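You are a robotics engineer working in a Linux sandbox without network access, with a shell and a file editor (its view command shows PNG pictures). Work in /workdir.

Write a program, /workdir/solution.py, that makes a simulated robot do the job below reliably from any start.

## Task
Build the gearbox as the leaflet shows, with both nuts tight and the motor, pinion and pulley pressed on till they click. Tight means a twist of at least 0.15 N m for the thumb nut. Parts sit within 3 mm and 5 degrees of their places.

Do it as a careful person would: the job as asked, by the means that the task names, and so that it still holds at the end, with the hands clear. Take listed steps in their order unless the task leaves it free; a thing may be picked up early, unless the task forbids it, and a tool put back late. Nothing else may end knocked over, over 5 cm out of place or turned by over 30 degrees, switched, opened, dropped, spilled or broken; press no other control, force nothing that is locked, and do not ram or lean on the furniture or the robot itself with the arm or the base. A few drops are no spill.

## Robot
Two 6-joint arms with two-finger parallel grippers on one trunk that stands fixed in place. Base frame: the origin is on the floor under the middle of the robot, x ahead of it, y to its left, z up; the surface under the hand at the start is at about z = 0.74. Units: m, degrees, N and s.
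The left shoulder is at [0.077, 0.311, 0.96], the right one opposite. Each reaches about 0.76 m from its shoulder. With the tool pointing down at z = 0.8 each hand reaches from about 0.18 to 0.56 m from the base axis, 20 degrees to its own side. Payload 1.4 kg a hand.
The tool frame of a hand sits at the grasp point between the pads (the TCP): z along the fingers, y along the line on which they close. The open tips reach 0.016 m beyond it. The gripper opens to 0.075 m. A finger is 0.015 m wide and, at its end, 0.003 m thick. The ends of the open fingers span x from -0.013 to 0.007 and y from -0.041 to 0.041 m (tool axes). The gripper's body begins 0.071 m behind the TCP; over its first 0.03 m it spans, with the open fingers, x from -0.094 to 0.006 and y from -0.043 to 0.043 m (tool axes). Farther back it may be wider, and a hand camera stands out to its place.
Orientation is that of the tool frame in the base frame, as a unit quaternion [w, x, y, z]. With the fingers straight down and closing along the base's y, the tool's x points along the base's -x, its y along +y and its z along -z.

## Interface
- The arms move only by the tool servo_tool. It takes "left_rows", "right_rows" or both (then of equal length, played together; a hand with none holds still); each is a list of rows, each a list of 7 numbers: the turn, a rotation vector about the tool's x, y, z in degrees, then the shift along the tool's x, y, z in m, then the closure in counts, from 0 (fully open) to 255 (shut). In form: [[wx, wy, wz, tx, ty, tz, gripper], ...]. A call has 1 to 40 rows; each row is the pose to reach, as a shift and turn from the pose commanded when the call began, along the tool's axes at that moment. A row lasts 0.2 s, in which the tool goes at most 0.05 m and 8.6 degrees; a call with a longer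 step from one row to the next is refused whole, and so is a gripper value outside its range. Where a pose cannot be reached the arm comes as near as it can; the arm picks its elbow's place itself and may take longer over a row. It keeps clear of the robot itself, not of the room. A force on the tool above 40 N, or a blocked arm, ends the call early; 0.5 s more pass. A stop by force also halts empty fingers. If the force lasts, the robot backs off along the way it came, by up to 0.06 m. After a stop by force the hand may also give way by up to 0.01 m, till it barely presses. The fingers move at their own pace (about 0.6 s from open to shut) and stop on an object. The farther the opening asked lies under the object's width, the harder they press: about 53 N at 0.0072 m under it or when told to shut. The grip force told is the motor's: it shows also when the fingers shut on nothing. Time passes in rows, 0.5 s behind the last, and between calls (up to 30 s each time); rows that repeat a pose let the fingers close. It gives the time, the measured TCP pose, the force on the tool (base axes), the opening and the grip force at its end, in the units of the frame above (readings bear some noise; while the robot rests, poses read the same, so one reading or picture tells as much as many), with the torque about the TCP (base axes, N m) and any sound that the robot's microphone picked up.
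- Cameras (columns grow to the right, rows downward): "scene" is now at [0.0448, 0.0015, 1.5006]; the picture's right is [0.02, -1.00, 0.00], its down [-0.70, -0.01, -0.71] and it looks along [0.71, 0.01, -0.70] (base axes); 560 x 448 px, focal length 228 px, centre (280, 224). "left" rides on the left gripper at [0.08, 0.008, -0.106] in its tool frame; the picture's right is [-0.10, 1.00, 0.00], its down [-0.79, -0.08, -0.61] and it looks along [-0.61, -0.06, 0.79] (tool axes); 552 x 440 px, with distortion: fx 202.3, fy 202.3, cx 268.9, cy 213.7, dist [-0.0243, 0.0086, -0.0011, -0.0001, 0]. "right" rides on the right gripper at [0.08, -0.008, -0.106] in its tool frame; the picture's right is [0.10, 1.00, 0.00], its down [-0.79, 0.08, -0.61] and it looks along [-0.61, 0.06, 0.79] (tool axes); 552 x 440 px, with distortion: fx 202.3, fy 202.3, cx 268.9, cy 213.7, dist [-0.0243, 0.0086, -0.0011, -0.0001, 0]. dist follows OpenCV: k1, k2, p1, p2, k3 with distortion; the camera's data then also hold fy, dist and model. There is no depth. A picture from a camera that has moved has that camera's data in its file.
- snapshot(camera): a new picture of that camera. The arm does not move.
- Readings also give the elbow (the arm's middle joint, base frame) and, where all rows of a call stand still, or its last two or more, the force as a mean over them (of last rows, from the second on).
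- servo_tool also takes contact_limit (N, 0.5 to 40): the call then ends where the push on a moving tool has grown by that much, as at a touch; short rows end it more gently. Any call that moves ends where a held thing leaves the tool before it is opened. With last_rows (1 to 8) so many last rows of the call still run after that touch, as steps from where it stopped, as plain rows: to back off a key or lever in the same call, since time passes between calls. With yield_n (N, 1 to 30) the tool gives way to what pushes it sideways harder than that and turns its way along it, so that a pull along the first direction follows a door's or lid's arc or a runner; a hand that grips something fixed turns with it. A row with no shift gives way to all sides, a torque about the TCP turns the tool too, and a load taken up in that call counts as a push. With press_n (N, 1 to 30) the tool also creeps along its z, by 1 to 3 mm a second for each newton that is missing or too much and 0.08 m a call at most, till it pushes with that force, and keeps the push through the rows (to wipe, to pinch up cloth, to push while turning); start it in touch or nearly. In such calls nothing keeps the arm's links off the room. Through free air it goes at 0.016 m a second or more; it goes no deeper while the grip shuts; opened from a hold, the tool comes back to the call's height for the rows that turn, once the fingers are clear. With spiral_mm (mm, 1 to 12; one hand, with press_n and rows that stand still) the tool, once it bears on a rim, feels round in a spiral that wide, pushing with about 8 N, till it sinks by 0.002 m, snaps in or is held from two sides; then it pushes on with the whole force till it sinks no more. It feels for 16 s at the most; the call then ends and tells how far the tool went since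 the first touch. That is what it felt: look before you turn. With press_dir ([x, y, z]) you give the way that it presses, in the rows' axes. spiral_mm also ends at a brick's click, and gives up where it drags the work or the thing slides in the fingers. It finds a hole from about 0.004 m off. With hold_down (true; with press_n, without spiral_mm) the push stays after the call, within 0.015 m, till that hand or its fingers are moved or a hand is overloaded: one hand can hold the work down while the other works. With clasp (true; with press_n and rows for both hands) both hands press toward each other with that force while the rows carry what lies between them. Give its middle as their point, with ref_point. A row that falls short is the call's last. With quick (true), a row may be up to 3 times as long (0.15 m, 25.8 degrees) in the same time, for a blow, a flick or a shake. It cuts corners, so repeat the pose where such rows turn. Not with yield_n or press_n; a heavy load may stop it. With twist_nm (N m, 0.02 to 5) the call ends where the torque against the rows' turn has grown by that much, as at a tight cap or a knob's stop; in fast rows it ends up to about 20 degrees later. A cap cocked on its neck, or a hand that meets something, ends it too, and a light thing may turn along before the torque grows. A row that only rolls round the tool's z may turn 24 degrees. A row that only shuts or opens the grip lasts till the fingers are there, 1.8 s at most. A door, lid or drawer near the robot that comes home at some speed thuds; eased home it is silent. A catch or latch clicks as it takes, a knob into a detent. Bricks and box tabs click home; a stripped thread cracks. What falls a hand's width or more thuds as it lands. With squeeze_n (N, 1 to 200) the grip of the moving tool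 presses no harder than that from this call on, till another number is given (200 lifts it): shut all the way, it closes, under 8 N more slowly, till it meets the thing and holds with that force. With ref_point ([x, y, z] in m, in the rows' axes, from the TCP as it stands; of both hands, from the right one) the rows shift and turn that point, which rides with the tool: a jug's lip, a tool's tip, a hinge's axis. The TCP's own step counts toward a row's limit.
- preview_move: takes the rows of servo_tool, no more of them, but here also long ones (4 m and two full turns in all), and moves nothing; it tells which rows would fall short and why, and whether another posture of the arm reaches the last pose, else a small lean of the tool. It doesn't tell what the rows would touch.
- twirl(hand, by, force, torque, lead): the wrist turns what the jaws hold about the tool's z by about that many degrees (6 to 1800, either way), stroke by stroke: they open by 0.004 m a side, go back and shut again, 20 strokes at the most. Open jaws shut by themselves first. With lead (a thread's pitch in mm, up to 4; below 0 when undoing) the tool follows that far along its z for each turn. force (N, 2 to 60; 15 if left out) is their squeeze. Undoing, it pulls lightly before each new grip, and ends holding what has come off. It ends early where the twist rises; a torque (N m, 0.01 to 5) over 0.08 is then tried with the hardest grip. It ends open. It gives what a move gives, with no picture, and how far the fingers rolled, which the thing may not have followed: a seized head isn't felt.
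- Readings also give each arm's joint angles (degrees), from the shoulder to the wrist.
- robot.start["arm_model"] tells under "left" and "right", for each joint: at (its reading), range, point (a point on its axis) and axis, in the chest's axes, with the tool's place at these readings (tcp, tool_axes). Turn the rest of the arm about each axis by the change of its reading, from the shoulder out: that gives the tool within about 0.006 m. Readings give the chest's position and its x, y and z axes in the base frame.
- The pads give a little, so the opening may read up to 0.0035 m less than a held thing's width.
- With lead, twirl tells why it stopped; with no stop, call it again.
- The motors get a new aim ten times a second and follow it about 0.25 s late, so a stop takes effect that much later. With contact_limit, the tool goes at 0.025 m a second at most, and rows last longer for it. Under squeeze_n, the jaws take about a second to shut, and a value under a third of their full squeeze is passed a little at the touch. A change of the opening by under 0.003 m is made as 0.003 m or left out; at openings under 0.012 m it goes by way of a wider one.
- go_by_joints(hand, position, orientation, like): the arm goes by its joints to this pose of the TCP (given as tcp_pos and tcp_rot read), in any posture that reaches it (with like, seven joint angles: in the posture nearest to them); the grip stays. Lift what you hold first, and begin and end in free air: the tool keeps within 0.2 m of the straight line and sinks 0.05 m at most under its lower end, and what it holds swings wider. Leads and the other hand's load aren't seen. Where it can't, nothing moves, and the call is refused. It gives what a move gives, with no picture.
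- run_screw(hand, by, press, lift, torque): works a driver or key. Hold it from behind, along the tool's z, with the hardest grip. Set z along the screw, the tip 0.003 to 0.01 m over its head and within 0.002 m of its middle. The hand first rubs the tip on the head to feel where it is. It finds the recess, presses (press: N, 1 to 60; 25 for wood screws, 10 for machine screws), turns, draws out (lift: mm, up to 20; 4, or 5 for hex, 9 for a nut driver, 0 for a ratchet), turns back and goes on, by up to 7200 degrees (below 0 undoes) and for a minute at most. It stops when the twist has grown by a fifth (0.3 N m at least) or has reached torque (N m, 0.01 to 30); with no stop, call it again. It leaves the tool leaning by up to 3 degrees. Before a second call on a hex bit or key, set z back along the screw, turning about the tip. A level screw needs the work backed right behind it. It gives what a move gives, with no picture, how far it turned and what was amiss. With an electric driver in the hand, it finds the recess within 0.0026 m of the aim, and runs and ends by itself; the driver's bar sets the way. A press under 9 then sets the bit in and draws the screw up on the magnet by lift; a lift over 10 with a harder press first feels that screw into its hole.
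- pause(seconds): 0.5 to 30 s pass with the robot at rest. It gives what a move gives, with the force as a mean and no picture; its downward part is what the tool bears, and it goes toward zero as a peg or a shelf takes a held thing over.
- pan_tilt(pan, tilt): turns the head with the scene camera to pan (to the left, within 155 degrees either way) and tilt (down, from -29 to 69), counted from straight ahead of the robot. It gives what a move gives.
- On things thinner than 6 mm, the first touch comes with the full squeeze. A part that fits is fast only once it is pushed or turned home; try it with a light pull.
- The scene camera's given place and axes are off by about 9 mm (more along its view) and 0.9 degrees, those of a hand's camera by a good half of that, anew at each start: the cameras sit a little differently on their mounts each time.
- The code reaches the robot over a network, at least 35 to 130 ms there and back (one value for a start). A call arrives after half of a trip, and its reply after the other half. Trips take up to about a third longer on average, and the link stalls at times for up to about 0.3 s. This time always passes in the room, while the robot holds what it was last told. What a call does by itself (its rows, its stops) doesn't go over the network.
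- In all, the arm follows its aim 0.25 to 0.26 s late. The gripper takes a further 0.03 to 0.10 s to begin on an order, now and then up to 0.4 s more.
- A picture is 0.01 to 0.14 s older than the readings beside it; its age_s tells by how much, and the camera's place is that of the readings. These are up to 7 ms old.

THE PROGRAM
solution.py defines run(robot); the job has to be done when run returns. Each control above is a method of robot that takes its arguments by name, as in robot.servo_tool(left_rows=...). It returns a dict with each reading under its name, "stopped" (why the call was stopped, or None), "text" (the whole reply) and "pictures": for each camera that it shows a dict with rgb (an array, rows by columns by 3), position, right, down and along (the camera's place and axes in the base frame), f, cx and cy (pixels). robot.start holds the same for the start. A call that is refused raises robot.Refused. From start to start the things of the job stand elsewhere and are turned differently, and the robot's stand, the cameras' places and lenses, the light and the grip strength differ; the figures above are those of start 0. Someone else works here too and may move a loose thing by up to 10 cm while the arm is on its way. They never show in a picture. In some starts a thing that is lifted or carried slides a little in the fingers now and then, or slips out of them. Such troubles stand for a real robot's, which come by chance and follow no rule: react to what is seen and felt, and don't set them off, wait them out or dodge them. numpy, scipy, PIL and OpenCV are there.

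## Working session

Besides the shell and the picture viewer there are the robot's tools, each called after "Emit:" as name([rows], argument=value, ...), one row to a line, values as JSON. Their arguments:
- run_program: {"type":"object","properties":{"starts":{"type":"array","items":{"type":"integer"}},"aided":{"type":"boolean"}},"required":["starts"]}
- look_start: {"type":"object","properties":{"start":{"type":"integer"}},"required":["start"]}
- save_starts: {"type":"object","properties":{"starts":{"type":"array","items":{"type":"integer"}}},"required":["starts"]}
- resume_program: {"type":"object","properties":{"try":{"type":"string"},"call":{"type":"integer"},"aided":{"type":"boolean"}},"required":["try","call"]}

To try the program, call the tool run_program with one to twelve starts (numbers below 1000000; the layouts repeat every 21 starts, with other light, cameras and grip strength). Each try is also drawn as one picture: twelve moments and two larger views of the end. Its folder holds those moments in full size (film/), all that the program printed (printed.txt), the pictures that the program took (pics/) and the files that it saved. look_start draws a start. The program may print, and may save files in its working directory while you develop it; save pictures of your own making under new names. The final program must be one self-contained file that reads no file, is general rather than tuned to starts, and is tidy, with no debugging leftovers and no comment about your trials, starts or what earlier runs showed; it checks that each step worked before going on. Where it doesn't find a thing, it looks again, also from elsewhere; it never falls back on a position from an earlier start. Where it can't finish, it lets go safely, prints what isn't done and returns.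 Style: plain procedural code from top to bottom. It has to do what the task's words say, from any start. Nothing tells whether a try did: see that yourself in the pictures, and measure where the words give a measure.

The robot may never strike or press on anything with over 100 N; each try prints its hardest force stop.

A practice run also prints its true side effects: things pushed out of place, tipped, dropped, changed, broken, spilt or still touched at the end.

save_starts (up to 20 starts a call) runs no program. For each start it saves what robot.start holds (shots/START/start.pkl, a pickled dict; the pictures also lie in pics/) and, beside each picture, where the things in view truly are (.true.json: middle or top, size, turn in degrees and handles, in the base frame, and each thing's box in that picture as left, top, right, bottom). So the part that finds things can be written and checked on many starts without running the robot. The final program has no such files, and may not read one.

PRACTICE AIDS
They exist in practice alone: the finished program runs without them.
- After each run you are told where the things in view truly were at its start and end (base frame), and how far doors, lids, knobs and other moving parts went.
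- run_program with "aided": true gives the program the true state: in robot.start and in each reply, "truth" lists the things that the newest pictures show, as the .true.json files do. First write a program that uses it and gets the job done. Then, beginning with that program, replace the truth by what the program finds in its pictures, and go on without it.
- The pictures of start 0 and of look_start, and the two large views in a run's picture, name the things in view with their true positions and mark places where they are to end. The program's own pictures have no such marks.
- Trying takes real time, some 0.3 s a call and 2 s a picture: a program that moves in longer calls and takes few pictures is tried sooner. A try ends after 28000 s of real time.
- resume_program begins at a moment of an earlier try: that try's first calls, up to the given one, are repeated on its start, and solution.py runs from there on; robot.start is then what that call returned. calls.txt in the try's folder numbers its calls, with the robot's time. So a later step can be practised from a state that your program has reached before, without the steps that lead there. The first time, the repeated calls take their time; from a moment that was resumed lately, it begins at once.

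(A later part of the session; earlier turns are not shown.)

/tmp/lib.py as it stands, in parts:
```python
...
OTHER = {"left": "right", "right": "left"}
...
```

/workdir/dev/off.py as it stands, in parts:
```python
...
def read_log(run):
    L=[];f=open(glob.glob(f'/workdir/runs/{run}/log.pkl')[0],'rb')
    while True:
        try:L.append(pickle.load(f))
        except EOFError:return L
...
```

```bash
cd /workdir && cat dev/off.py | head -80; cat dev/build.sh; ls runs/015_start34
```

```text
# offline helpers
import sys,pickle,glob,json,time,os
from PIL import Image
def load_src(names='abc'):
    src=''.join(open(f).read() for f in sorted(glob.glob('/workdir/src/[%s]_*.py'%names)))
    open('/tmp/lib.py','w').write(src)
    exec(compile(src,'/tmp/lib.py','exec'),globals())
def note(*a): pass
def note_misses(*a): pass
def note_fit(*a): pass
load_src(os.environ.get('SRC','a-g'))
np.set_printoptions(precision=2,suppress=True,linewidth=200)
TRUE={'blue gear':(-85,245,0),'white gear':(-3,245,0),'yellow gear':(79,245,0),'motor':(-95,165,0),'pinion':(-35,165,8),'long spacer':(25,165,0),'short spacer':(85,165,0),'bridge':(100,2.5,10),
 'first nut':(-95,-170,0),'second nut':(-35,-170,0),'first sleeve':(25,-170,0),'second sleeve':(85,-170,0),'red gear':(-85,-245,0),'pulley':(10,-245,0)}
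def draw(view,edges,k=3,crop=None):
    im=cv2.resize((np.clip(view['light'],0,1)**(1/2.2)*255).astype(np.uint8),None,fx=k,fy=k,interpolation=cv2.INTER_CUBIC)
    eye=where(view['frame']);pl=[where(n) for n in frames]
    X=np.array([carried(pl[f],l) for f,l in zip(edges['frame'],edges['local'])]).reshape(-1,3)
    for p,r in zip(project(view,eye,X),edges.get('miss',np.zeros(len(X)))):
        col=(0,255,255) if abs(r)<.4 else (255,255,0) if abs(r)<1 else (255,0,0)
        cv2.circle(im,tuple(np.round(((p+.5)*k-.5)*16).astype(int)),12,col,-1,cv2.LINE_AA,4)
    if 'scene' not in view['frame']: im=im[::-1,::-1]
    if crop: im=im[crop[1]*k:crop[3]*k,crop[0]*k:crop[2]*k]
    return im
def save(ims,cols=1,name='/tmp/a.png'):
    h=max(i.shape[0] for i in ims);w=max(i.shape[1] for i in ims)
    W=np.zeros((h*((len(ims)+cols-1)//cols),w*cols,3),np.uint8)
    for k,i in enumerate(ims): W[k//cols*h:k//cols*h+i.shape[0],k%cols*w:k%cols*w+i.shape[1]]=i
    Image.fromarray(W).save(name)
def true_world(start):
    frames.clear();arms.clear();belief['covariance']=np.zeros((0,0))
    frames['board']=dict(parent=None,local=pose(),solids=board())
    set_frame('base',None,pose((-550,-25,-765)),spread(5,(.2,.2,.5)))
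    set_frame('plate',None,pose((-5,2.5,0)),spread((1,1,0),(0,0,.3)),plate())
    for h in HANDS:set_up_hand(h,start)
    for n,s in part_shapes().items(): set_frame(n,None,pose(TRUE[n]),spread((1,1,0),(0,0,1 if n in('bridge','motor') else 0)),s)
def read_log(run):
    L=[];f=open(glob.glob(f'/workdir/runs/{run}/log.pkl')[0],'rb')
    while True:
        try:L.append(pickle.load(f))
        except EOFError:return L
def picture(run,i,L):
    n,k,r,_=L[i];c=k['camera'];fs=sorted(glob.glob(f'/workdir/runs/{run}/pics/*_{c}.png'))
    fs=[f for f in fs if not os.path.basename(f).startswith('000')]
    j=sum(1 for x in L[1:i] if c in x[2].get('pictures',{}))
    return dict(r['pictures'][c],rgb=np.array(Image.open(fs[j]).convert('RGB')))
def views_of(run): return pickle.load(open(glob.glob(f'/workdir/runs/{run}/views.pkl')[0],'rb'))
def stage(d,parts=True):
    "flat world with the poses of a dumped look"
    frames.clear();belief['covariance']=np.zeros((0,0))
    sol={'board':board(),'plate':plate(),**SHAPES}
    for h in HANDS:
        sol[h+' palm']=palm(SIDE[h])
        for s in(-1,1): sol[h,s]=finger(s)
    for n,T in d['poses'].items():
        if n in HANDS: n=n+' palm'
        if n in SHAPES and not parts: continue
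        frames[n]=dict(parent=None,local=T,solids=sol.get(n,[]))
    v=make_view(d['hand'],dict(d['pic'],rgb=np.array(Image.open(d['file']).convert('RGB'))));v['eye']=d['eye']
    return v
def stage2(d,parts=()):
    "flat world with the poses of a dumped look (surveys.pkl)"
    frames.clear();belief['covariance']=np.zeros((0,0))
    sol={'board':board(),'plate':plate(),**SHAPES}
    for h in HANDS:
        sol[h+' palm']=palm(SIDE[h])
        for s in(-1,1): sol[h,s]=finger(s)
    for n,T in d['poses'].items():
        if n in HANDS: n=n+' palm'
        if n in SHAPES and n not in parts: continue
        frames[n]=dict(parent=None,local=T,solids=sol.get(n,[]))
    v=make_view(d['hand'],d['pic']);v['eye']=d['eye']
    v['hands']=[x for x in scenery() if x[2]['stuff'] in('hand','finger','lens')]
    for h in HANDS: frames.pop(h+' palm')
    return v
#!/bin/sh
# build.sh [experiment]
cd /workdir
if [ -n "$1" ]; then cat src/[a-z]_*.py dev/hooks.py dev/common.py dev/$1.py > solution.py; else cat src/[a-z]_*.py > solution.py; fi
python3 -m py_compile solution.py && wc -l solution.py
calls.txt
dev.txt
film
film.png
log.pkl
pics
printed.txt
solution.py
```

```bash
cd /workdir && cat > /tmp/q1.py <<'E'
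import os,sys
os.environ['SRC']='a-i'
sys.path.insert(0,'/workdir/dev')
from off import *
L=read_log('015_start34')
for i in range(596,606):
    n,k,r,aims=L[i]
    print('----',i,n,{a:b for a,b in k.items() if 'rows' not in a})
    for a,b in k.items():
        if 'rows' in a:
            print(a); print(np.array(b)*[1,1,1,1000,1000,1000,1])
    if n=='servo_tool':
        print(r['text'][:900])
        print({h:np.degrees(v).round(1) for h,v in aims.items()} if isinstance(aims,dict) else aims)
E
python3 /tmp/q1.py 2>&1 | cut -c1-420 | head -150
```

```text
---- 596 servo_tool {}
right_rows
[[  0.15  -2.29  -0.35  -9.3    0.25   2.16 255.  ]
 [  0.12  -0.54  -0.09  -0.12  -0.58   3.79 255.  ]]
clock: 1207.2
left_tcp_pos: [0.4229, 0.1115, 0.8381]
left_tcp_rot: [0.332, -0.178, 0.924, 0.063]
left_ft_force: [-1.0, 0.8, 1.8]
left_moment: [0.03, 0.06, -0.05]
left_finger_gap: 0.0747
left_finger_force: 0.1
left_joint angles: [36.0, 23.7, 0.0, 113.7, 18.8, 122.5, 50.7]
left_elbow: [0.1618, 0.2262, 1.202]
right_tcp_pos: [0.5393, -0.0189, 0.8387]
right_tcp_rot: [0.242, -0.392, 0.881, 0.108]
right_ft_force: [2.1, -0.1, 4.9]
right_moment: [0.02, 0.04, 0.05]
right_finger_gap: 0.0347
right_finger_force: 57.0
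right_joint angles: [28.8, 52.1, 0.0, 64.0, 34.7, 80.3, -16.6]
right_elbow: [0.2601, -0.1899, 1.1221]
right joints allow a turn about the tool's z of: [140.0, -100.0]
chest position: [-0.0001, 0.0001, 0.96]
chest axes: [[1.0, 0.0, 0.0001], [0.0, 1.0, 0.0], [-0.0001, 0.0, 1.0]]
head pan, tilt: [0.0, 50.1]
{'left': array([ 36. ,  24.1, 113.8,  18.7, 122.8,  50.9]), 'right': array([ 28.8,  53.3,  64. ,  37.1,  80.4, -16.5])}
---- 597 servo_tool {}
left_rows
[[  1.1   -0.9   -0.92 -11.84  -3.83 -10.12   0.  ]
 [  1.07  -0.88  -0.88 -17.4   -3.42 -16.04   0.  ]
 [  1.02  -0.84  -0.8  -28.31  -2.56 -28.1    0.  ]
 [  1.8   -0.16  -0.19 -39.59  -0.02 -43.07   0.  ]
 [  2.65   0.54   1.52 -50.09  11.22 -54.14   0.  ]
 [  4.75   1.49   4.67 -56.84  30.15 -56.46   0.  ]
 [  7.55   2.58   8.96 -62.83  54.06 -55.12   0.  ]
 [ 10.69   3.58  13.83 -67.44  80.72 -51.37   0.  ]
 [ 13.72   4.59  18.71 -72.05 107.38 -47.57   0.  ]
 [ 16.51   6.21  23.69 -74.5  135.28 -44.25   0.  ]
 [ 19.44   7.33  28.47 -79.09 161.75 -40.53   0.  ]
 [ 22.31   9.33  33.21 -83.26 187.13 -31.44   0.  ]
 [ 25.02  10.23  37.19 -86.88 210.82 -27.65   0.  ]
 [ 27.11  10.78  40.06 -88.79 228.5  -24.08   0.  ]
 [ 28.18  11.01  41.46 -88.56 237.31 -20.97   0.  ]
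 [ 28.53  11.1   41.93 -87.91 240.26 -19.21   0.  ]
 [ 28.6   11.34  41.9  -83.29 240.52 -17.04   0.  ]]
clock: 1211.4
left_tcp_pos: [0.3837, 0.3557, 0.9058]
left_tcp_rot: [0.232, 0.238, 0.941, -0.059]
left_ft_force: [-2.5, -2.0, -0.2]
left_moment: [0.04, -0.04, 0.05]
left_finger_gap: 0.0747
left_finger_force: 0.0
left_joint angles: [-14.3, 3.1, 0.0, 119.5, 36.4, 71.6, -39.3]
left_elbow: [0.0931, 0.308, 1.2241]
right_tcp_pos: [0.5393, -0.0189, 0.8388]
right_tcp_rot: [0.242, -0.392, 0.881, 0.108]
right_ft_force: [3.3, 0.2, 3.7]
right_moment: [0.0, 0.04, 0.02]
right_finger_gap: 0.0347
right_finger_force: 57.1
right_joint angles: [28.8, 52.1, 0.0, 64.0, 34.7, 80.2, -16.6]
right_elbow: [0.2601, -0.1899, 1.1221]
left joints allow a turn about the tool's z of: [80.0, -170.0]
chest position: [0.0, 0.0001, 0.96]
chest axes: [[1.0, 0.0, 0.0001], [0.0, 1.0, 0.0], [-0.0001, 0.0, 1.0]]
head pan, tilt: [0.0, 50.1]
{'left': array([ 36. ,  24.1, 113.8,  18.7, 122.8,  50.9]), 'right': array([ 28.8,  53.4,  64.6,  35.7,  80.3, -16.5])}
---- 598 servo_tool {'quick': False}
right_rows
[[ -1.33   6.51   1.08  36.88   6.49  15.86 255.  ]
 [ -1.33   6.51   1.08  36.88   6.49  15.86 255.  ]]
clock: 1212.4
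left_tcp_pos: [0.3837, 0.3556, 0.9057]
left_tcp_rot: [0.232, 0.238, 0.941, -0.059]
left_ft_force: [-0.8, 0.1, 0.2]
left_moment: [0.06, 0.0, 0.04]
left_finger_gap: 0.0747
left_finger_force: 0.1
left_joint angles: [-14.3, 3.1, 0.0, 119.5, 36.4, 71.6, -39.3]
left_elbow: [0.0931, 0.308, 1.2241]
right_tcp_pos: [0.5384, -0.0194, 0.8367]
right_tcp_rot: [0.24, -0.392, 0.882, 0.108]
right_ft_force: [1.4, 0.8, 10.1]
right_moment: [0.05, 0.01, 0.02]
right_finger_gap: 0.0347
right_finger_force: 57.2
right_joint angles: [28.8, 52.2, 0.0, 64.2, 34.6, 80.4, -16.6]
right_elbow: [0.2601, -0.1899, 1.1221]
right joints allow a turn about the tool's z of: [140.0, -100.0]
chest position: [-0.0002, 0.0001, 0.96]
chest axes: [[1.0, 0.0, 0.0002], [0.0, 1.0, 0.0], [-0.0002, 0.0, 1.0]]
head pan, tilt: [0.0, 50.1]
{'left': array([-14.5,   3.3, 119.8,  36.4,  71.3, -39.6]), 'right': array([ 28.8,  53.4,  64.6,  35.7,  80.3, -16.5])}
---- 599 servo_tool {'quick': False}
right_rows
[[ -1.11   5.44   0.85  29.54   5.09  13.83 255.  ]
 [ -1.11   5.44   0.85  29.54   5.09  13.83 255.  ]]
clock: 1213.5
left_tcp_pos: [0.3837, 0.3556, 0.9057]
left_tcp_rot: [0.232, 0.238, 0.941, -0.059]
left_ft_force: [-1.2, -0.9, 0.0]
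left_moment: [0.04, -0.02, 0.0]
left_finger_gap: 0.0747
left_finger_force: 0.1
left_joint angles: [-14.3, 3.1, 0.0, 119.5, 36.4, 71.6, -39.3]
left_elbow: [0.0931, 0.308, 1.2241]
right_tcp_pos: [0.5371, -0.0196, 0.8353]
right_tcp_rot: [0.238, -0.392, 0.882, 0.107]
right_ft_force: [3.0, 1.1, 14.1]
right_moment: [0.04, -0.02, -0.01]
right_finger_gap: 0.0347
right_finger_force: 56.7
right_joint angles: [28.8, 52.2, 0.0, 64.5, 34.6, 80.4, -16.6]
right_elbow: [0.2601, -0.1899, 1.1221]
right joints allow a turn about the tool's z of: [140.0, -100.0]
chest position: [-0.0002, 0.0001, 0.96]
chest axes: [[1.0, 0.0, 0.0003], [0.0, 1.0, 0.0], [-0.0003, 0.0, 1.0]]
head pan, tilt: [0.0, 50.1]
{'left': array([-14.5,   3.3, 119.8,  36.4,  71.3, -39.6]), 'right': array([ 28.9,  55.7,  66. ,  38.7,  80.9, -16.5])}
---- 600 servo_tool {'quick': False}
right_rows
[[ -1.02   3.59   0.4   19.84   4.87  14.63 255.  ]
 [ -1.02   3.59   0.4   19.84   4.87  14.63 255.  ]]
clock: 1214.6
left_tcp_pos: [0.3837, 0.3556, 0.9056]
left_tcp_rot: [0.232, 0.238, 0.941, -0.059]
left_ft_force: [-0.7, -1.2, 1.7]
left_moment: [0.05, -0.02, 0.03]
left_finger_gap: 0.0747
left_finger_force: 0.1
left_joint angles: [-14.3, 3.1, 0.0, 119.5, 36.4, 71.6, -39.3]
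left_elbow: [0.0931, 0.308, 1.2241]
right_tcp_pos: [0.5358, -0.0197, 0.8337]
right_tcp_rot: [0.236, -0.393, 0.882, 0.107]
right_ft_force: [-1.2, -1.0, 17.9]
right_moment: [0.12, -0.04, 0.02]
right_finger_gap: 0.0347
right_finger_force: 56.9
right_joint angles: [29.0, 52.2, 0.0, 64.7, 34.6, 80.5, -16.6]
right_elbow: [0.2601, -0.1889, 1.122]
right joints allow a turn about the tool's z of: [140.0, -100.0]
chest position: [-0.0003, 0.0001, 0.96]
chest axes: [[1.0, 0.0, 0.0004], [0.0, 1.0, 0.0], [-0.0004, 0.0, 1.0]]
head pan, tilt: [0.0, 50.1]
{'left': array([-14.5,   3.3, 119.8,  36.4,  71.3, -39.6]), 'right': array([ 28.9,  57.7,  67.2,  41.2,  81.4, -16.5])}
---- 601 servo_tool {'quick': False}
right_rows
[[ -0.96   2.62   0.17  14.85   4.72  14.85 255.  ]
 [ -0.96   2.62   0.17  14.85   4.72  14.85 255.  ]]
clock: 1215.7
```

```bash
cd /workdir && cat > /tmp/q1.py <<'E'
import os,sys
os.environ['SRC']='a-i'
sys.path.insert(0,'/workdir/dev')
from off import *
L=read_log(sys.argv[1])
for i in range(int(sys.argv[2]),int(sys.argv[3])):
    n,k,r,aims=L[i]
    print('----',i,n,{a:b for a,b in k.items() if 'rows' not in a})
    h=None
    for a,b in k.items():
        if 'rows' in a:
            h=a[:-5]; print(np.array(b)*[1,1,1,1000,1000,1000,1])
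    if h:
        print('\n'.join(l for l in r['text'].split('\n') if not l.startswith((OTHER[h],'chest','head',h+' joints allow',h+'_elbow'))))
        print('aim before',np.degrees(aims[h]).round(1))
E
python3 /tmp/q1.py 015_start34 601 606 2>&1 | cut -c1-420
```

```text
---- 601 servo_tool {'quick': False}
[[ -0.96   2.62   0.17  14.85   4.72  14.85 255.  ]
 [ -0.96   2.62   0.17  14.85   4.72  14.85 255.  ]]
clock: 1215.7
right_tcp_pos: [0.5342, -0.0195, 0.8307]
right_tcp_rot: [0.232, -0.393, 0.883, 0.107]
right_ft_force: [0.0, -1.6, 23.3]
right_moment: [0.01, -0.11, 0.0]
right_finger_gap: 0.0347
right_finger_force: 56.8
right_joint angles: [29.0, 52.4, 0.0, 64.8, 34.7, 80.4, -16.6]
aim before [ 29.1  59.5  68.2  42.1  81.5 -16.5]
---- 602 servo_tool {'quick': True}
[[  0.42  -1.79  -0.24  -9.23  -1.77  -6.27 255.  ]
 [ -1.3    3.25   0.15  18.74   6.46  20.62 255.  ]
 [ -1.3    3.25   0.15  18.74   6.46  20.62 255.  ]]
clock: 1216.9
right_tcp_pos: [0.5323, -0.0201, 0.8234]
right_tcp_rot: [0.227, -0.394, 0.884, 0.107]
right_ft_force: [0.4, -1.3, 28.3]
right_moment: [0.05, -0.05, 0.02]
right_finger_gap: 0.0347
right_finger_force: 57.4
right_joint angles: [29.1, 53.2, 0.0, 64.9, 34.4, 80.3, -16.7]
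heard: snap
aim before [ 29.3  61.3  69.   42.3  81.3 -16.5]
---- 603 servo_tool {}
[[   1.58   -5.93   -0.81  -27.96   -4.98  -29.38  255.  ]
 [   3.16  -11.87   -1.62  -55.91   -9.96  -58.76  255.  ]
 [   4.74  -17.8    -2.43  -83.87  -14.94  -88.14  255.  ]
 [   6.32  -23.73   -3.25 -111.82  -19.92 -117.52  255.  ]
 [   6.32  -23.73   -3.25 -111.82  -19.92 -117.52  255.  ]]
clock: 1219.1
right_tcp_pos: [0.5567, -0.0146, 0.9267]
right_tcp_rot: [0.356, -0.383, 0.844, 0.117]
right_ft_force: [4.7, 2.2, -4.8]
right_moment: [-0.23, 0.01, -0.03]
right_finger_gap: 0.0347
right_finger_force: 56.5
right_joint angles: [28.3, 39.8, 0.0, 71.2, 25.8, 80.1, -16.6]
aim before [ 29.7  63.7  70.1  42.2  81.1 -16.5]
---- 604 servo_tool {}
[[  -0.     -0.     -0.09   -0.     -0.07    0.      0.  ]
 [  -1.64   -0.95   -0.28   -6.03   -1.85   -4.73    0.  ]
 [  -2.62   -1.25   -1.76  -11.04   -8.75   -1.87    0.  ]
 [  -4.57   -1.96   -4.78  -21.05  -22.72    3.78    0.  ]
 [  -7.12   -3.1    -8.9   -34.41  -41.62   11.15    0.  ]
 [  -9.92   -4.56  -13.66  -49.48  -63.17   19.22    0.  ]
 [ -12.62   -4.93  -18.56  -63.19  -84.13   33.27    0.  ]
 [ -15.63   -6.55  -23.36  -80.3  -105.47   40.83    0.  ]
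 [ -18.74   -7.25  -28.15  -92.8  -127.57   48.97    0.  ]
 [ -21.9    -8.53  -32.96 -107.75 -149.13   57.35    0.  ]
 [ -24.78   -9.85  -37.14 -119.91 -168.55   66.81    0.  ]
 [ -26.95  -10.99  -40.19 -126.67 -183.31   78.59    0.  ]
 [ -27.78  -12.15  -41.87 -127.85 -191.09   94.2     0.  ]
 [ -28.52  -11.61  -42.11 -115.73 -192.94  110.85    0.  ]
 [ -28.52  -11.61  -42.11 -109.14 -192.91  122.54    0.  ]
 [ -28.52  -11.61  -42.11 -105.79 -192.89  128.33    0.  ]
 [ -28.52  -11.61  -42.11 -104.68 -192.89  130.28    0.  ]]
clock: 1223.3
left_tcp_pos: [0.4281, 0.1126, 0.8436]
left_tcp_rot: [0.337, -0.182, 0.922, 0.064]
left_ft_force: [-0.1, 0.6, 2.1]
left_moment: [-0.01, 0.09, -0.04]
left_finger_gap: 0.0747
left_finger_force: 0.0
left_joint angles: [35.6, 23.5, 0.0, 112.8, 19.3, 122.9, 50.6]
aim before [-14.5   3.3 119.8  36.4  71.3 -39.6]
---- 605 snapshot {'camera': 'left'}
```

```bash
cd /workdir && cat > /tmp/q2.py <<'E'
import os,sys
os.environ['SRC']='a-i'
sys.path.insert(0,'/workdir/dev')
from off import *
for d in sorted(glob.glob('/workdir/runs/01[345]_*')):
    run=os.path.basename(d)
    try: L=read_log(run)
    except Exception as e: continue
    for i,(n,k,r,aims) in enumerate(L):
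        if n=='servo_tool' and k.get('quick'):
            h=[a[:-5] for a in k if 'rows' in a][0]
            n2,k2,r2,aims2=L[i+1]
            ja=np.delete(np.array(r[h+'_joint angles']),2)
            print(run,i,h,'F',r[h+'_ft_force'],'stop',r['stopped'],r.get('heard'),'dt %.1f'%(r['clock']-L[i-1][2]['clock']),'lead',(np.degrees(aims2[h])-ja).round(1),'next',k2.get('quick'),'dz %.1f'%(1000*(r2[h+'_tcp_pos'][2]-r[h+'_tcp_pos'][2])),'F2',r2[h+'_ft_force'][2], 'dt2 %.1f'%(r2['clock']-r['clock']))
E
python3 /tmp/q2.py 2>&1 | cut -c1-260
```

```text
013_start12 605 right F [2.7, 0.7, 4.7] stop stopped in row 3 (right hand): the arm was blocked; the commanded pose is now the measured one snap dt 1.5 lead [ 0.  -0.1  0.  -0.   0.1 -0. ] next None dz 0.3 F2 4.4 dt2 1.0
013_start13 609 right F [0.3, -1.1, 3.1] stop stopped in row 3 (right hand): the arm was blocked; the commanded pose is now the measured one snap dt 1.7 lead [ 0.   0.1 -0.2  0.2  0.1  0.1] next None dz 0.4 F2 5.0 dt2 1.1
013_start17 46 left F [1.6, -0.1, 27.2] stop None snap dt 1.2 lead [-0.1 10.   5.9  3.3  5.2 -0.1] next None dz 12.3 F2 -1.5 dt2 1.5
014_start17 42 left F [0.3, -1.4, 27.8] stop None snap dt 1.2 lead [-0.1 10.1  5.7  3.4  5.1 -0. ] next None dz 12.1 F2 3.4 dt2 0.7
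014_start17 582 right F [-0.5, 0.0, 27.4] stop None snap dt 1.1 lead [0.1 9.9 6.4 7.5 0.3 0.1] next None dz 17.2 F2 -0.8 dt2 1.6
014_start22 43 left F [1.0, -0.4, 26.7] stop None snap dt 1.2 lead [ 0.  10.5  4.6  4.6  5.1  0.1] next None dz 11.9 F2 -1.4 dt2 1.5
014_start24 586 right F [-1.9, -3.6, 25.8] stop None snap dt 1.2 lead [ 0.7  9.5  5.8  6.9  1.6 -0. ] next None dz 16.3 F2 -1.7 dt2 1.5
014_start27 612 right F [-0.7, 0.8, 8.6] stop None None dt 0.8 lead [-0.   0.  -0.1  0.1  0.  -0.1] next True dz 0.0 F2 9.5 dt2 0.8
014_start27 613 right F [-0.4, -0.7, 9.5] stop None None dt 0.8 lead [-0.   0.  -0.1  0.1  0.  -0.1] next None dz -0.2 F2 9.0 dt2 1.0
014_start27 622 right F [0.3, -1.2, 11.2] stop None None dt 0.8 lead [-0.   0.1 -0.1  0.1  0.  -0. ] next True dz 0.0 F2 11.6 dt2 0.8
014_start27 623 right F [0.4, 0.5, 11.6] stop None None dt 0.8 lead [-0.   0.1 -0.1  0.1  0.  -0. ] next None dz 0.0 F2 10.5 dt2 0.8
014_start27 632 right F [-0.1, 0.2, 10.9] stop None None dt 0.9 lead [ 0.   0.1 -0.2  0.2  0.  -0. ] next True dz 0.0 F2 11.2 dt2 0.8
014_start27 633 right F [0.2, 0.3, 11.2] stop None None dt 0.8 lead [ 0.   0.1 -0.2  0.2  0.  -0. ] next None dz -0.3 F2 12.2 dt2 1.0
014_start31 615 right F [2.2, 0.5, 4.3] stop stopped in row 3 (right hand): the arm was blocked; the commanded pose is now the measured one snap dt 1.5 lead [ 0.  -0.1  0.1 -0.1 -0.1 -0.1] next None dz 0.2 F2 2.7 dt2 1.1
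015_start28 45 left F [-1.5, -0.4, 27.5] stop None snap dt 1.2 lead [-0.1  9.6  6.   3.6  5.  -0. ] next None dz 13.3 F2 1.1 dt2 1.6
015_start29 42 left F [1.6, -1.4, 28.5] stop None snap dt 1.2 lead [0.1 9.8 6.  3.2 5.3 0.3] next None dz 12.6 F2 -0.9 dt2 1.7
015_start29 600 right F [-0.4, -3.0, 27.4] stop None snap dt 1.2 lead [0.8 9.8 6.2 6.4 1.2 0.3] next None dz 14.7 F2 -0.6 dt2 1.7
015_start32 41 left F [1.3, -0.1, 28.7] stop None None dt 1.2 lead [0.1 9.8 5.9 3.3 5.4 0.2] next True dz 11.9 F2 2.1 dt2 1.5
015_start32 42 left F [-8.4, 2.1, 2.1] stop stopped in row 3 (left hand): the arm was blocked (hand on something outside); the commanded pose is now the measured one None dt 1.5 lead [-0.  -0.1  0.3 -0.2 -0.   0. ] next None dz 0.3 F2 3.1 dt2 1.1
015_start32 54 left F [0.7, -0.2, 4.1] stop stopped in row 3 (left hand): the arm was blocked (hand on something outside); the commanded pose is now the measured one None dt 1.5 lead [-0.   0.2 -0.1  0.2  0.   0. ] next True dz -0.3 F2 2.8 dt2 1.4
015_start32 55 left F [-7.9, 1.7, 2.8] stop stopped in row 3 (left hand): the arm was blocked (hand on something outside); the commanded pose is now the measured one None dt 1.4 lead [-0.  -0.1  0.2 -0.2 -0.   0. ] next None dz 0.5 F2 3.0 dt2 1.1
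015_start32 660 right F [1.2, -2.8, 26.3] stop None snap dt 1.3 lead [ 1.2 10.8  6.8  5.6  0.4 -0.1] next None dz 15.1 F2 0.3 dt2 1.6
015_start34 43 left F [-0.6, 0.8, 27.3] stop None snap dt 1.3 lead [-0.2 10.2  5.   4.2  4.7  0. ] next None dz 14.5 F2 0.9 dt2 1.8
015_start34 602 right F [0.4, -1.3, 28.3] stop None snap dt 1.2 lead [ 0.6 10.5  5.2  7.8  0.8  0.2] next None dz 103.3 F2 -4.8 dt2 2.2
015_start48 614 right F [-0.6, -2.5, 25.9] stop None snap dt 1.1 lead [ 0.5  9.5  6.3  6.4  0.9 -0.1] next None dz 17.5 F2 0.2 dt2 1.6
```

```bash
cd /workdir && cat runs/015_start32/printed.txt | head -20; grep -n -v "^ *\[\|look\|fit " runs/015_start32/dev.txt | sed -n 1,110p | cut -c1-230
```

```text
The gearbox is built.
```

```bash
cd /workdir && head -c 1500 runs/015_start32/dev.txt; echo; grep -n "press\|=====\|wiggle\|seat \|LEFT\|FAIL" runs/015_start32/dev.txt | head -50 | cut -c1-250
```

```text
[1 0 0] start 12
[9 13 32]       fit left 0.02 0.77 1.4 [1.   0.94]
[11 15 38]       fit right 0.02 0.77 1.2 [1.   0.93]
[15 24 94]    seek bridge [('0.42', 0, [102.0, 4.0, 13.0])]
[15 24 95]    seek red gear [('0.65', 0, [-84.0, -245.0, 25.0])]
[15 24 97]    seek blue gear [('0.65', 0, [-85.0, 245.0, 7.0])]
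[15 24 98]    seek yellow gear [('0.65', 0, [78.0, 245.0, 7.0])]
[15 24 99]    seek pulley [('0.61', 0, [10.0, -245.0, 6.0])]
[15 24 100]    seek white gear [('0.60', 0, [-2.0, 246.0, 7.0])]
[15 24 102]    seek first nut [('0.58', 0, [-36.0, -170.0, 7.0])]
[15 24 103]    seek first sleeve [('0.53', 0, [25.0, -170.0, 20.0])]
[15 24 105]    seek second nut [('0.51', 0, [-96.0, -170.0, 7.0])]
[15 24 107]    seek second sleeve [('0.44', 0, [86.0, -171.0, 20.0])]
[15 24 111]    seek motor [('0.28', 0, [-94.0, 164.0, 17.0])]
[15 24 113]    seek pinion [('0.54', 0, [-34.0, 166.0, 13.0])]
[15 24 114]    seek long spacer [('0.51', 0, [26.0, 165.0, 9.0])]
[15 24 115]    seek short spacer [('0.38', 0, [86.0, 165.0, 5.0])]
[21 60 202]    seek motor [('0.31', 0, [-95.0, 165.0, 17.0]), ('0.15', 90, [-90.0, 168.0, 7.0]), ('0.14', 90, [-92.0, 159.0, 7.0])]
[21 60 203]    try motor 0.31 0.69 tip 0 yaw -90 [-95.14 164.72  17.  ] err [-0.14 -0.28 -0.  ] tilt 0 yaw -90.0
[21 60 204]    try motor 0.31 0.67 tip 0 yaw -89 [-95.09 164.68  17.  ] err [-0.09 -0.32 -0.  ] tilt 0 yaw -90.0
[21 60 206]    try motor 0.31 0.35 tip 0 yaw -48 [-94.64 164.5   17.  ] err [ 0.36 -0.5  -0.  ] tilt 0 yaw -90.
27:[21 60 209] ===== motor left tilt 26 -0.0 -90 True
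39:[35 98 362]    wiggle [-0.53  1.32  2.58] F [5.9, -2.7, 0.3] M [-0.02, 0.02, -0.02] lead [ 0.   -0.08  0.48  1.07  0.43  0.23] gap 13.9 60.5
40:[36 99 375]    seat [-0.    1.56  1.52] F [-8.1, 1.5, 1.5] M [-0.02, -0.07, 0.02] lead [ 0.08  0.82  1.04 -0.39  0.4   0.31] gap 13.9 60.2
41:[38 105 449]    press 9 [-0.63  2.59  0.15] F [-5.4, 2.5, 7.3] M [-0.01, -0.03, 0.04] lead [0.13 2.9  2.11 0.4  1.5  0.25] gap 13.9 59.8
42:[39 106 462]    press 14 [-1.    2.81 -1.73] F [-1.5, 0.3, 13.2] M [0.03, 0.05, 0.04] lead [0.04 4.76 2.6  1.53 2.21 0.26] gap 13.9 60.0
43:[40 107 474]    press 19 [-1.79  2.61 -2.9 ] F [1.8, -0.8, 17.6] M [0.03, 0.0, -0.07] lead [0.02 6.92 2.61 2.95 3.24 0.2 ] gap 13.9 60.3
44:[41 108 485]    press 24 [-3.58  3.83 -5.25] F [-0.7, -0.5, 23.3] M [-0.02, -0.05, -0.01] lead [0.05 8.11 4.33 2.77 4.13 0.15] gap 13.9 59.9
45:[42 110 499]    press 31 [ -6.89   5.23 -11.39] F [1.3, -0.1, 28.7] M [-0.11, -0.12, -0.07] lead [0.05 9.87 5.87 3.34 5.42 0.11] gap 13.9 60.0
47:[43 111 515]    press 38 [-1.12  0.11  0.53] F [-8.4, 2.1, 2.1] M [-0.02, -0.01, 0.0] lead [0. 0. 0. 0. 0. 0.] gap 13.9 60.1
51:[49 123 648]    wiggle [0.56 1.12 0.02] F [-0.8, 0.2, 6.4] M [-0.04, -0.05, -0.02] lead [-0.09  0.59  1.71 -0.5   0.12  0.11] gap 13.9 60.3
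52:[51 129 720]    press 9 [-0.22  2.09 -1.44] F [-6.6, 1.5, 9.8] M [-0.02, -0.02, -0.04] lead [-0.09  3.04  1.51  1.22  0.99 -0.07] gap 13.9 60.5
53:[52 130 731]    press 14 [-0.56  1.93 -2.33] F [2.8, -0.9, 16.0] M [-0.03, 0.08, -0.03] lead [-0.14  4.74  2.53  1.89  1.94 -0.1 ] gap 13.9 59.7
54:[53 131 742]    press 19 [-2.14  2.41 -3.62] F [0.6, 0.1, 20.2] M [0.0, -0.01, -0.07] lead [-0.16  6.45  3.45  2.37  2.89 -0.04] gap 13.9 60.0
55:[54 132 755]    press 24 [-4.15  4.   -6.2 ] F [0.0, -0.5, 24.7] M [0.01, 0.03, -0.02] lead [-0.08  8.32  3.75  3.27  3.84  0.03] gap 13.9 59.9
57:[55 134 772]    press 31 [ 0.28 -0.65  0.34] F [0.7, -0.2, 4.1] M [0.01, 0.06, 0.03] lead [0. 0. 0. 0. 0. 0.] gap 13.9 59.7
59:[56 135 787]    press 38 [ 0.06 -0.59  0.09] F [-7.9, 1.7, 2.8] M [0.02, -0.09, -0.03] lead [0. 0. 0. 0. 0. 0.] gap 13.9 60.4
62:[62 147 910]    wiggle [-0.4  -0.04  0.19] F [-5.1, 0.7, 5.2] M [-0.08, -0.06, 0.02] lead [-0.08  0.51  1.81 -0.69  0.52  0.24] gap 13.9 59.9
64:[64 153 975]    press 9 [-0.28  1.28 -0.5 ] F [2.5, -2.1, 11.6] M [-0.15, 0.02, -0.03] lead [-0.04  2.57  2.61  0.23  1.27  0.23] gap 13.9 60.3
68:[73 165 1093] LEFT motor 1 [-0.15 -0.15  0.32] [0.14 0.28] fast True err [-0.28 -0.1   0.32] tilt 0 yaw -90.0
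70:[73 165 1095] ===== pinion left tilt 26 -20.0 -30 True
81:[91 201 1254]    wiggle [-0.37  1.01  0.92] F [3.7, -2.1, 1.6] M [0.01, 0.01, 0.0] lead [ 0.02  0.87  0.32  1.81 -0.19 -0.22] gap 9.8 59.8
82:[92 202 1267]    seat [-0.33  0.5   0.43] F [0.3, -0.3, 3.8] M [0.0, 0.03, -0.01] lead [-0.04  1.08  0.52  1.02 -0.22 -0.17] gap 9.8 60.1
83:[94 208 1326]    press 9 [-1.73  0.07 -1.04] F [-4.1, 1.5, 7.1] M [-0.07, -0.06, -0.01] lead [-0.14  3.43  1.18  3.86 -0.07 -0.02] gap 9.8 59.9
85:[95 209 1336]    press 14 [-2.26  1.28 -3.04] F [-0.5, -0.3, 12.3] M [0.0, -0.02, 0.01] lead [-0.01  4.97  2.4   5.6   0.12 -0.05] gap 9.8 60.0
89:[104 220 1424] LEFT pinion 1 [-0.31  0.03 -0.09] [-0.51 -0.18] fast True err [ 0.4  -0.02 -0.09] tilt 0 yaw -99.0
91:[104 220 1427] ===== long spacer left tilt 26 -20.0 -80 True
102:[119 250 1531]    wiggle [-0.05  1.11 22.22] F [-1.6, 1.0, -0.3] M [-0.05, -0.04, 0.07] lead [ 0.    0.63 -0.99  2.56  0.17  0.14] gap 10.1 60.4
103:[120 252 1550]    seat [0.02 0.88 0.36] F [3.7, -1.6, 3.0] M [0.06, 0.08, -0.01] lead [ 0.04  1.18  0.07  0.83  0.17 -0.04] gap 10.1 59.7
106:[127 258 1583] LEFT long spacer 1 [-0.03  0.11  0.26] [-0.29  0.37] fast False err [0.61 0.12 0.76] tilt 0 yaw -146.0
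108:[127 258 1585] ===== short spacer left tilt 36 -19.999999999999996 -20 True
118:[141 287 1717]    wiggle [-0.51  0.71 21.93] F [1.3, -0.8, 0.7] M [-0.05, -0.06, 0.04] lead [ 0.06  0.83  0.59  2.41 -0.17  0.01] gap 10.1 59.4
119:[142 289 1735]    seat [-0.7   0.32 -0.02] F [-3.2, 2.2, 2.7] M [0.04, -0.03, -0.01] lead [ 0.02  1.1   0.52  1.67 -0.23 -0.12] gap 10.1 59.7
122:[149 295 1777] LEFT short spacer 1 [ 0.25 -0.22 -0.04] [ 0.25 -0.02] fast False err [-0.09 -0.28  0.46] tilt 0 yaw -86.0
124:[149 295 1779] ===== red gear right tilt 31 29.999999999999996 30 True
137:[167 331 1901]    seat [ 0.86 -2.05 -0.09] F [5.8, 4.1, 1.7] M [-0.06, 0.03, -0.06] lead [ 0.47  1.3   1.8   0.33 -0.7   0.19] gap 9.8 60.7
140:[174 337 1938] LEFT red gear 1 [-0.4  -0.06  0.17] [0.38 0.19] fast False err [0.36 0.01 0.17] tilt 0 yaw -90.0
142:[174 337 1941] ===== blue gear left tilt 42 -59.99999999999999 -70 True
151:[187 367 2057]    wiggle [0.72 2.76 6.66] F [3.2, -1.1, 0.8] M [0.05, 0.03, 0.04] lead [-0.03  0.73  0.24  2.76  0.11  0.21] gap 42.0 59.9
152:[188 368 2070]    seat [ 0.6   2.29 -0.5 ] F [-6.3, 2.2, 3.8] M [-0.01, -0.14, -0.02] lead [0.   1.03 0.77 1.23 0.19 0.11] gap 42.0 59.8
156:[195 374 2108] LEFT blue gear 1 [-0.13 -0.    0.35] [-0.13 -0.83] fast False err [ 0.45 -0.11  0.35] tilt 0 yaw -101.0
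158:[195 374 2111] ===== yellow gear left tilt 42 -19.999999999999996 -70 True
172:[212 408 2241]    wiggle [0.33 1.68 8.16] F [-0.3, -0.1, 0.1] M [-0.06, 0.03, -0.04] lead [0.03 0.64 0.27 2.78 0.75 0.15] gap 38.4 60.1
173:[213 410 2252]    seat [0.11 1.07 0.18] F [4.2, -0.8, 3.8] M [0.07, 0.06, 0.06] lead [-0.06  1.03  0.57  1.53  0.52  0.02] gap 38.4 59.5
185:[222 420 2352] LEFT yellow gear 1 [-0.18  0.12  0.34] [-0.24 -0.54] fast False err [ 0.4  -0.94  0.34] tilt 0 yaw -140.0
187:[222 420 2355] ===== white gear left tilt 36 -19.999999999999996 -70 True
199:[238 452 2490]    wiggle [0.29 1.76 9.43] F [0.9, -1.5, 1.8] M [-0.03, 0.05, -0.01] lead [0.01 0.66 0.43 2.05 0.52 0.24] gap 34.3 60.1
200:[239 454 2500]    seat [ 0.31  1.33 -0.13] F [-1.1, -0.4, 2.6] M [0.0, -0.06, 0.06] lead [0.01 1.12 0.44 1.31 0.45 0.24] gap 34.3 60.1
205:[246 460 2542] LEFT white gear 1 [-0.51 -0.12  0.1 ] [ 0.27 -0.53] fast False err [ 0.14 -1.16  0.1 ] tilt 0 yaw -140.0
207:[246 460 2545] ===== first sleeve right tilt 48 29.999999999999996 20 True
221:[263 497 2673]    wiggle [-0.   -1.45 44.  ] F [0.9, 1.5, 1.2] M [0.04, -0.06, -0.01] lead [ 0.44  0.39  2.79  1.54 -1.25  0.59] gap 12.2 60.3
```

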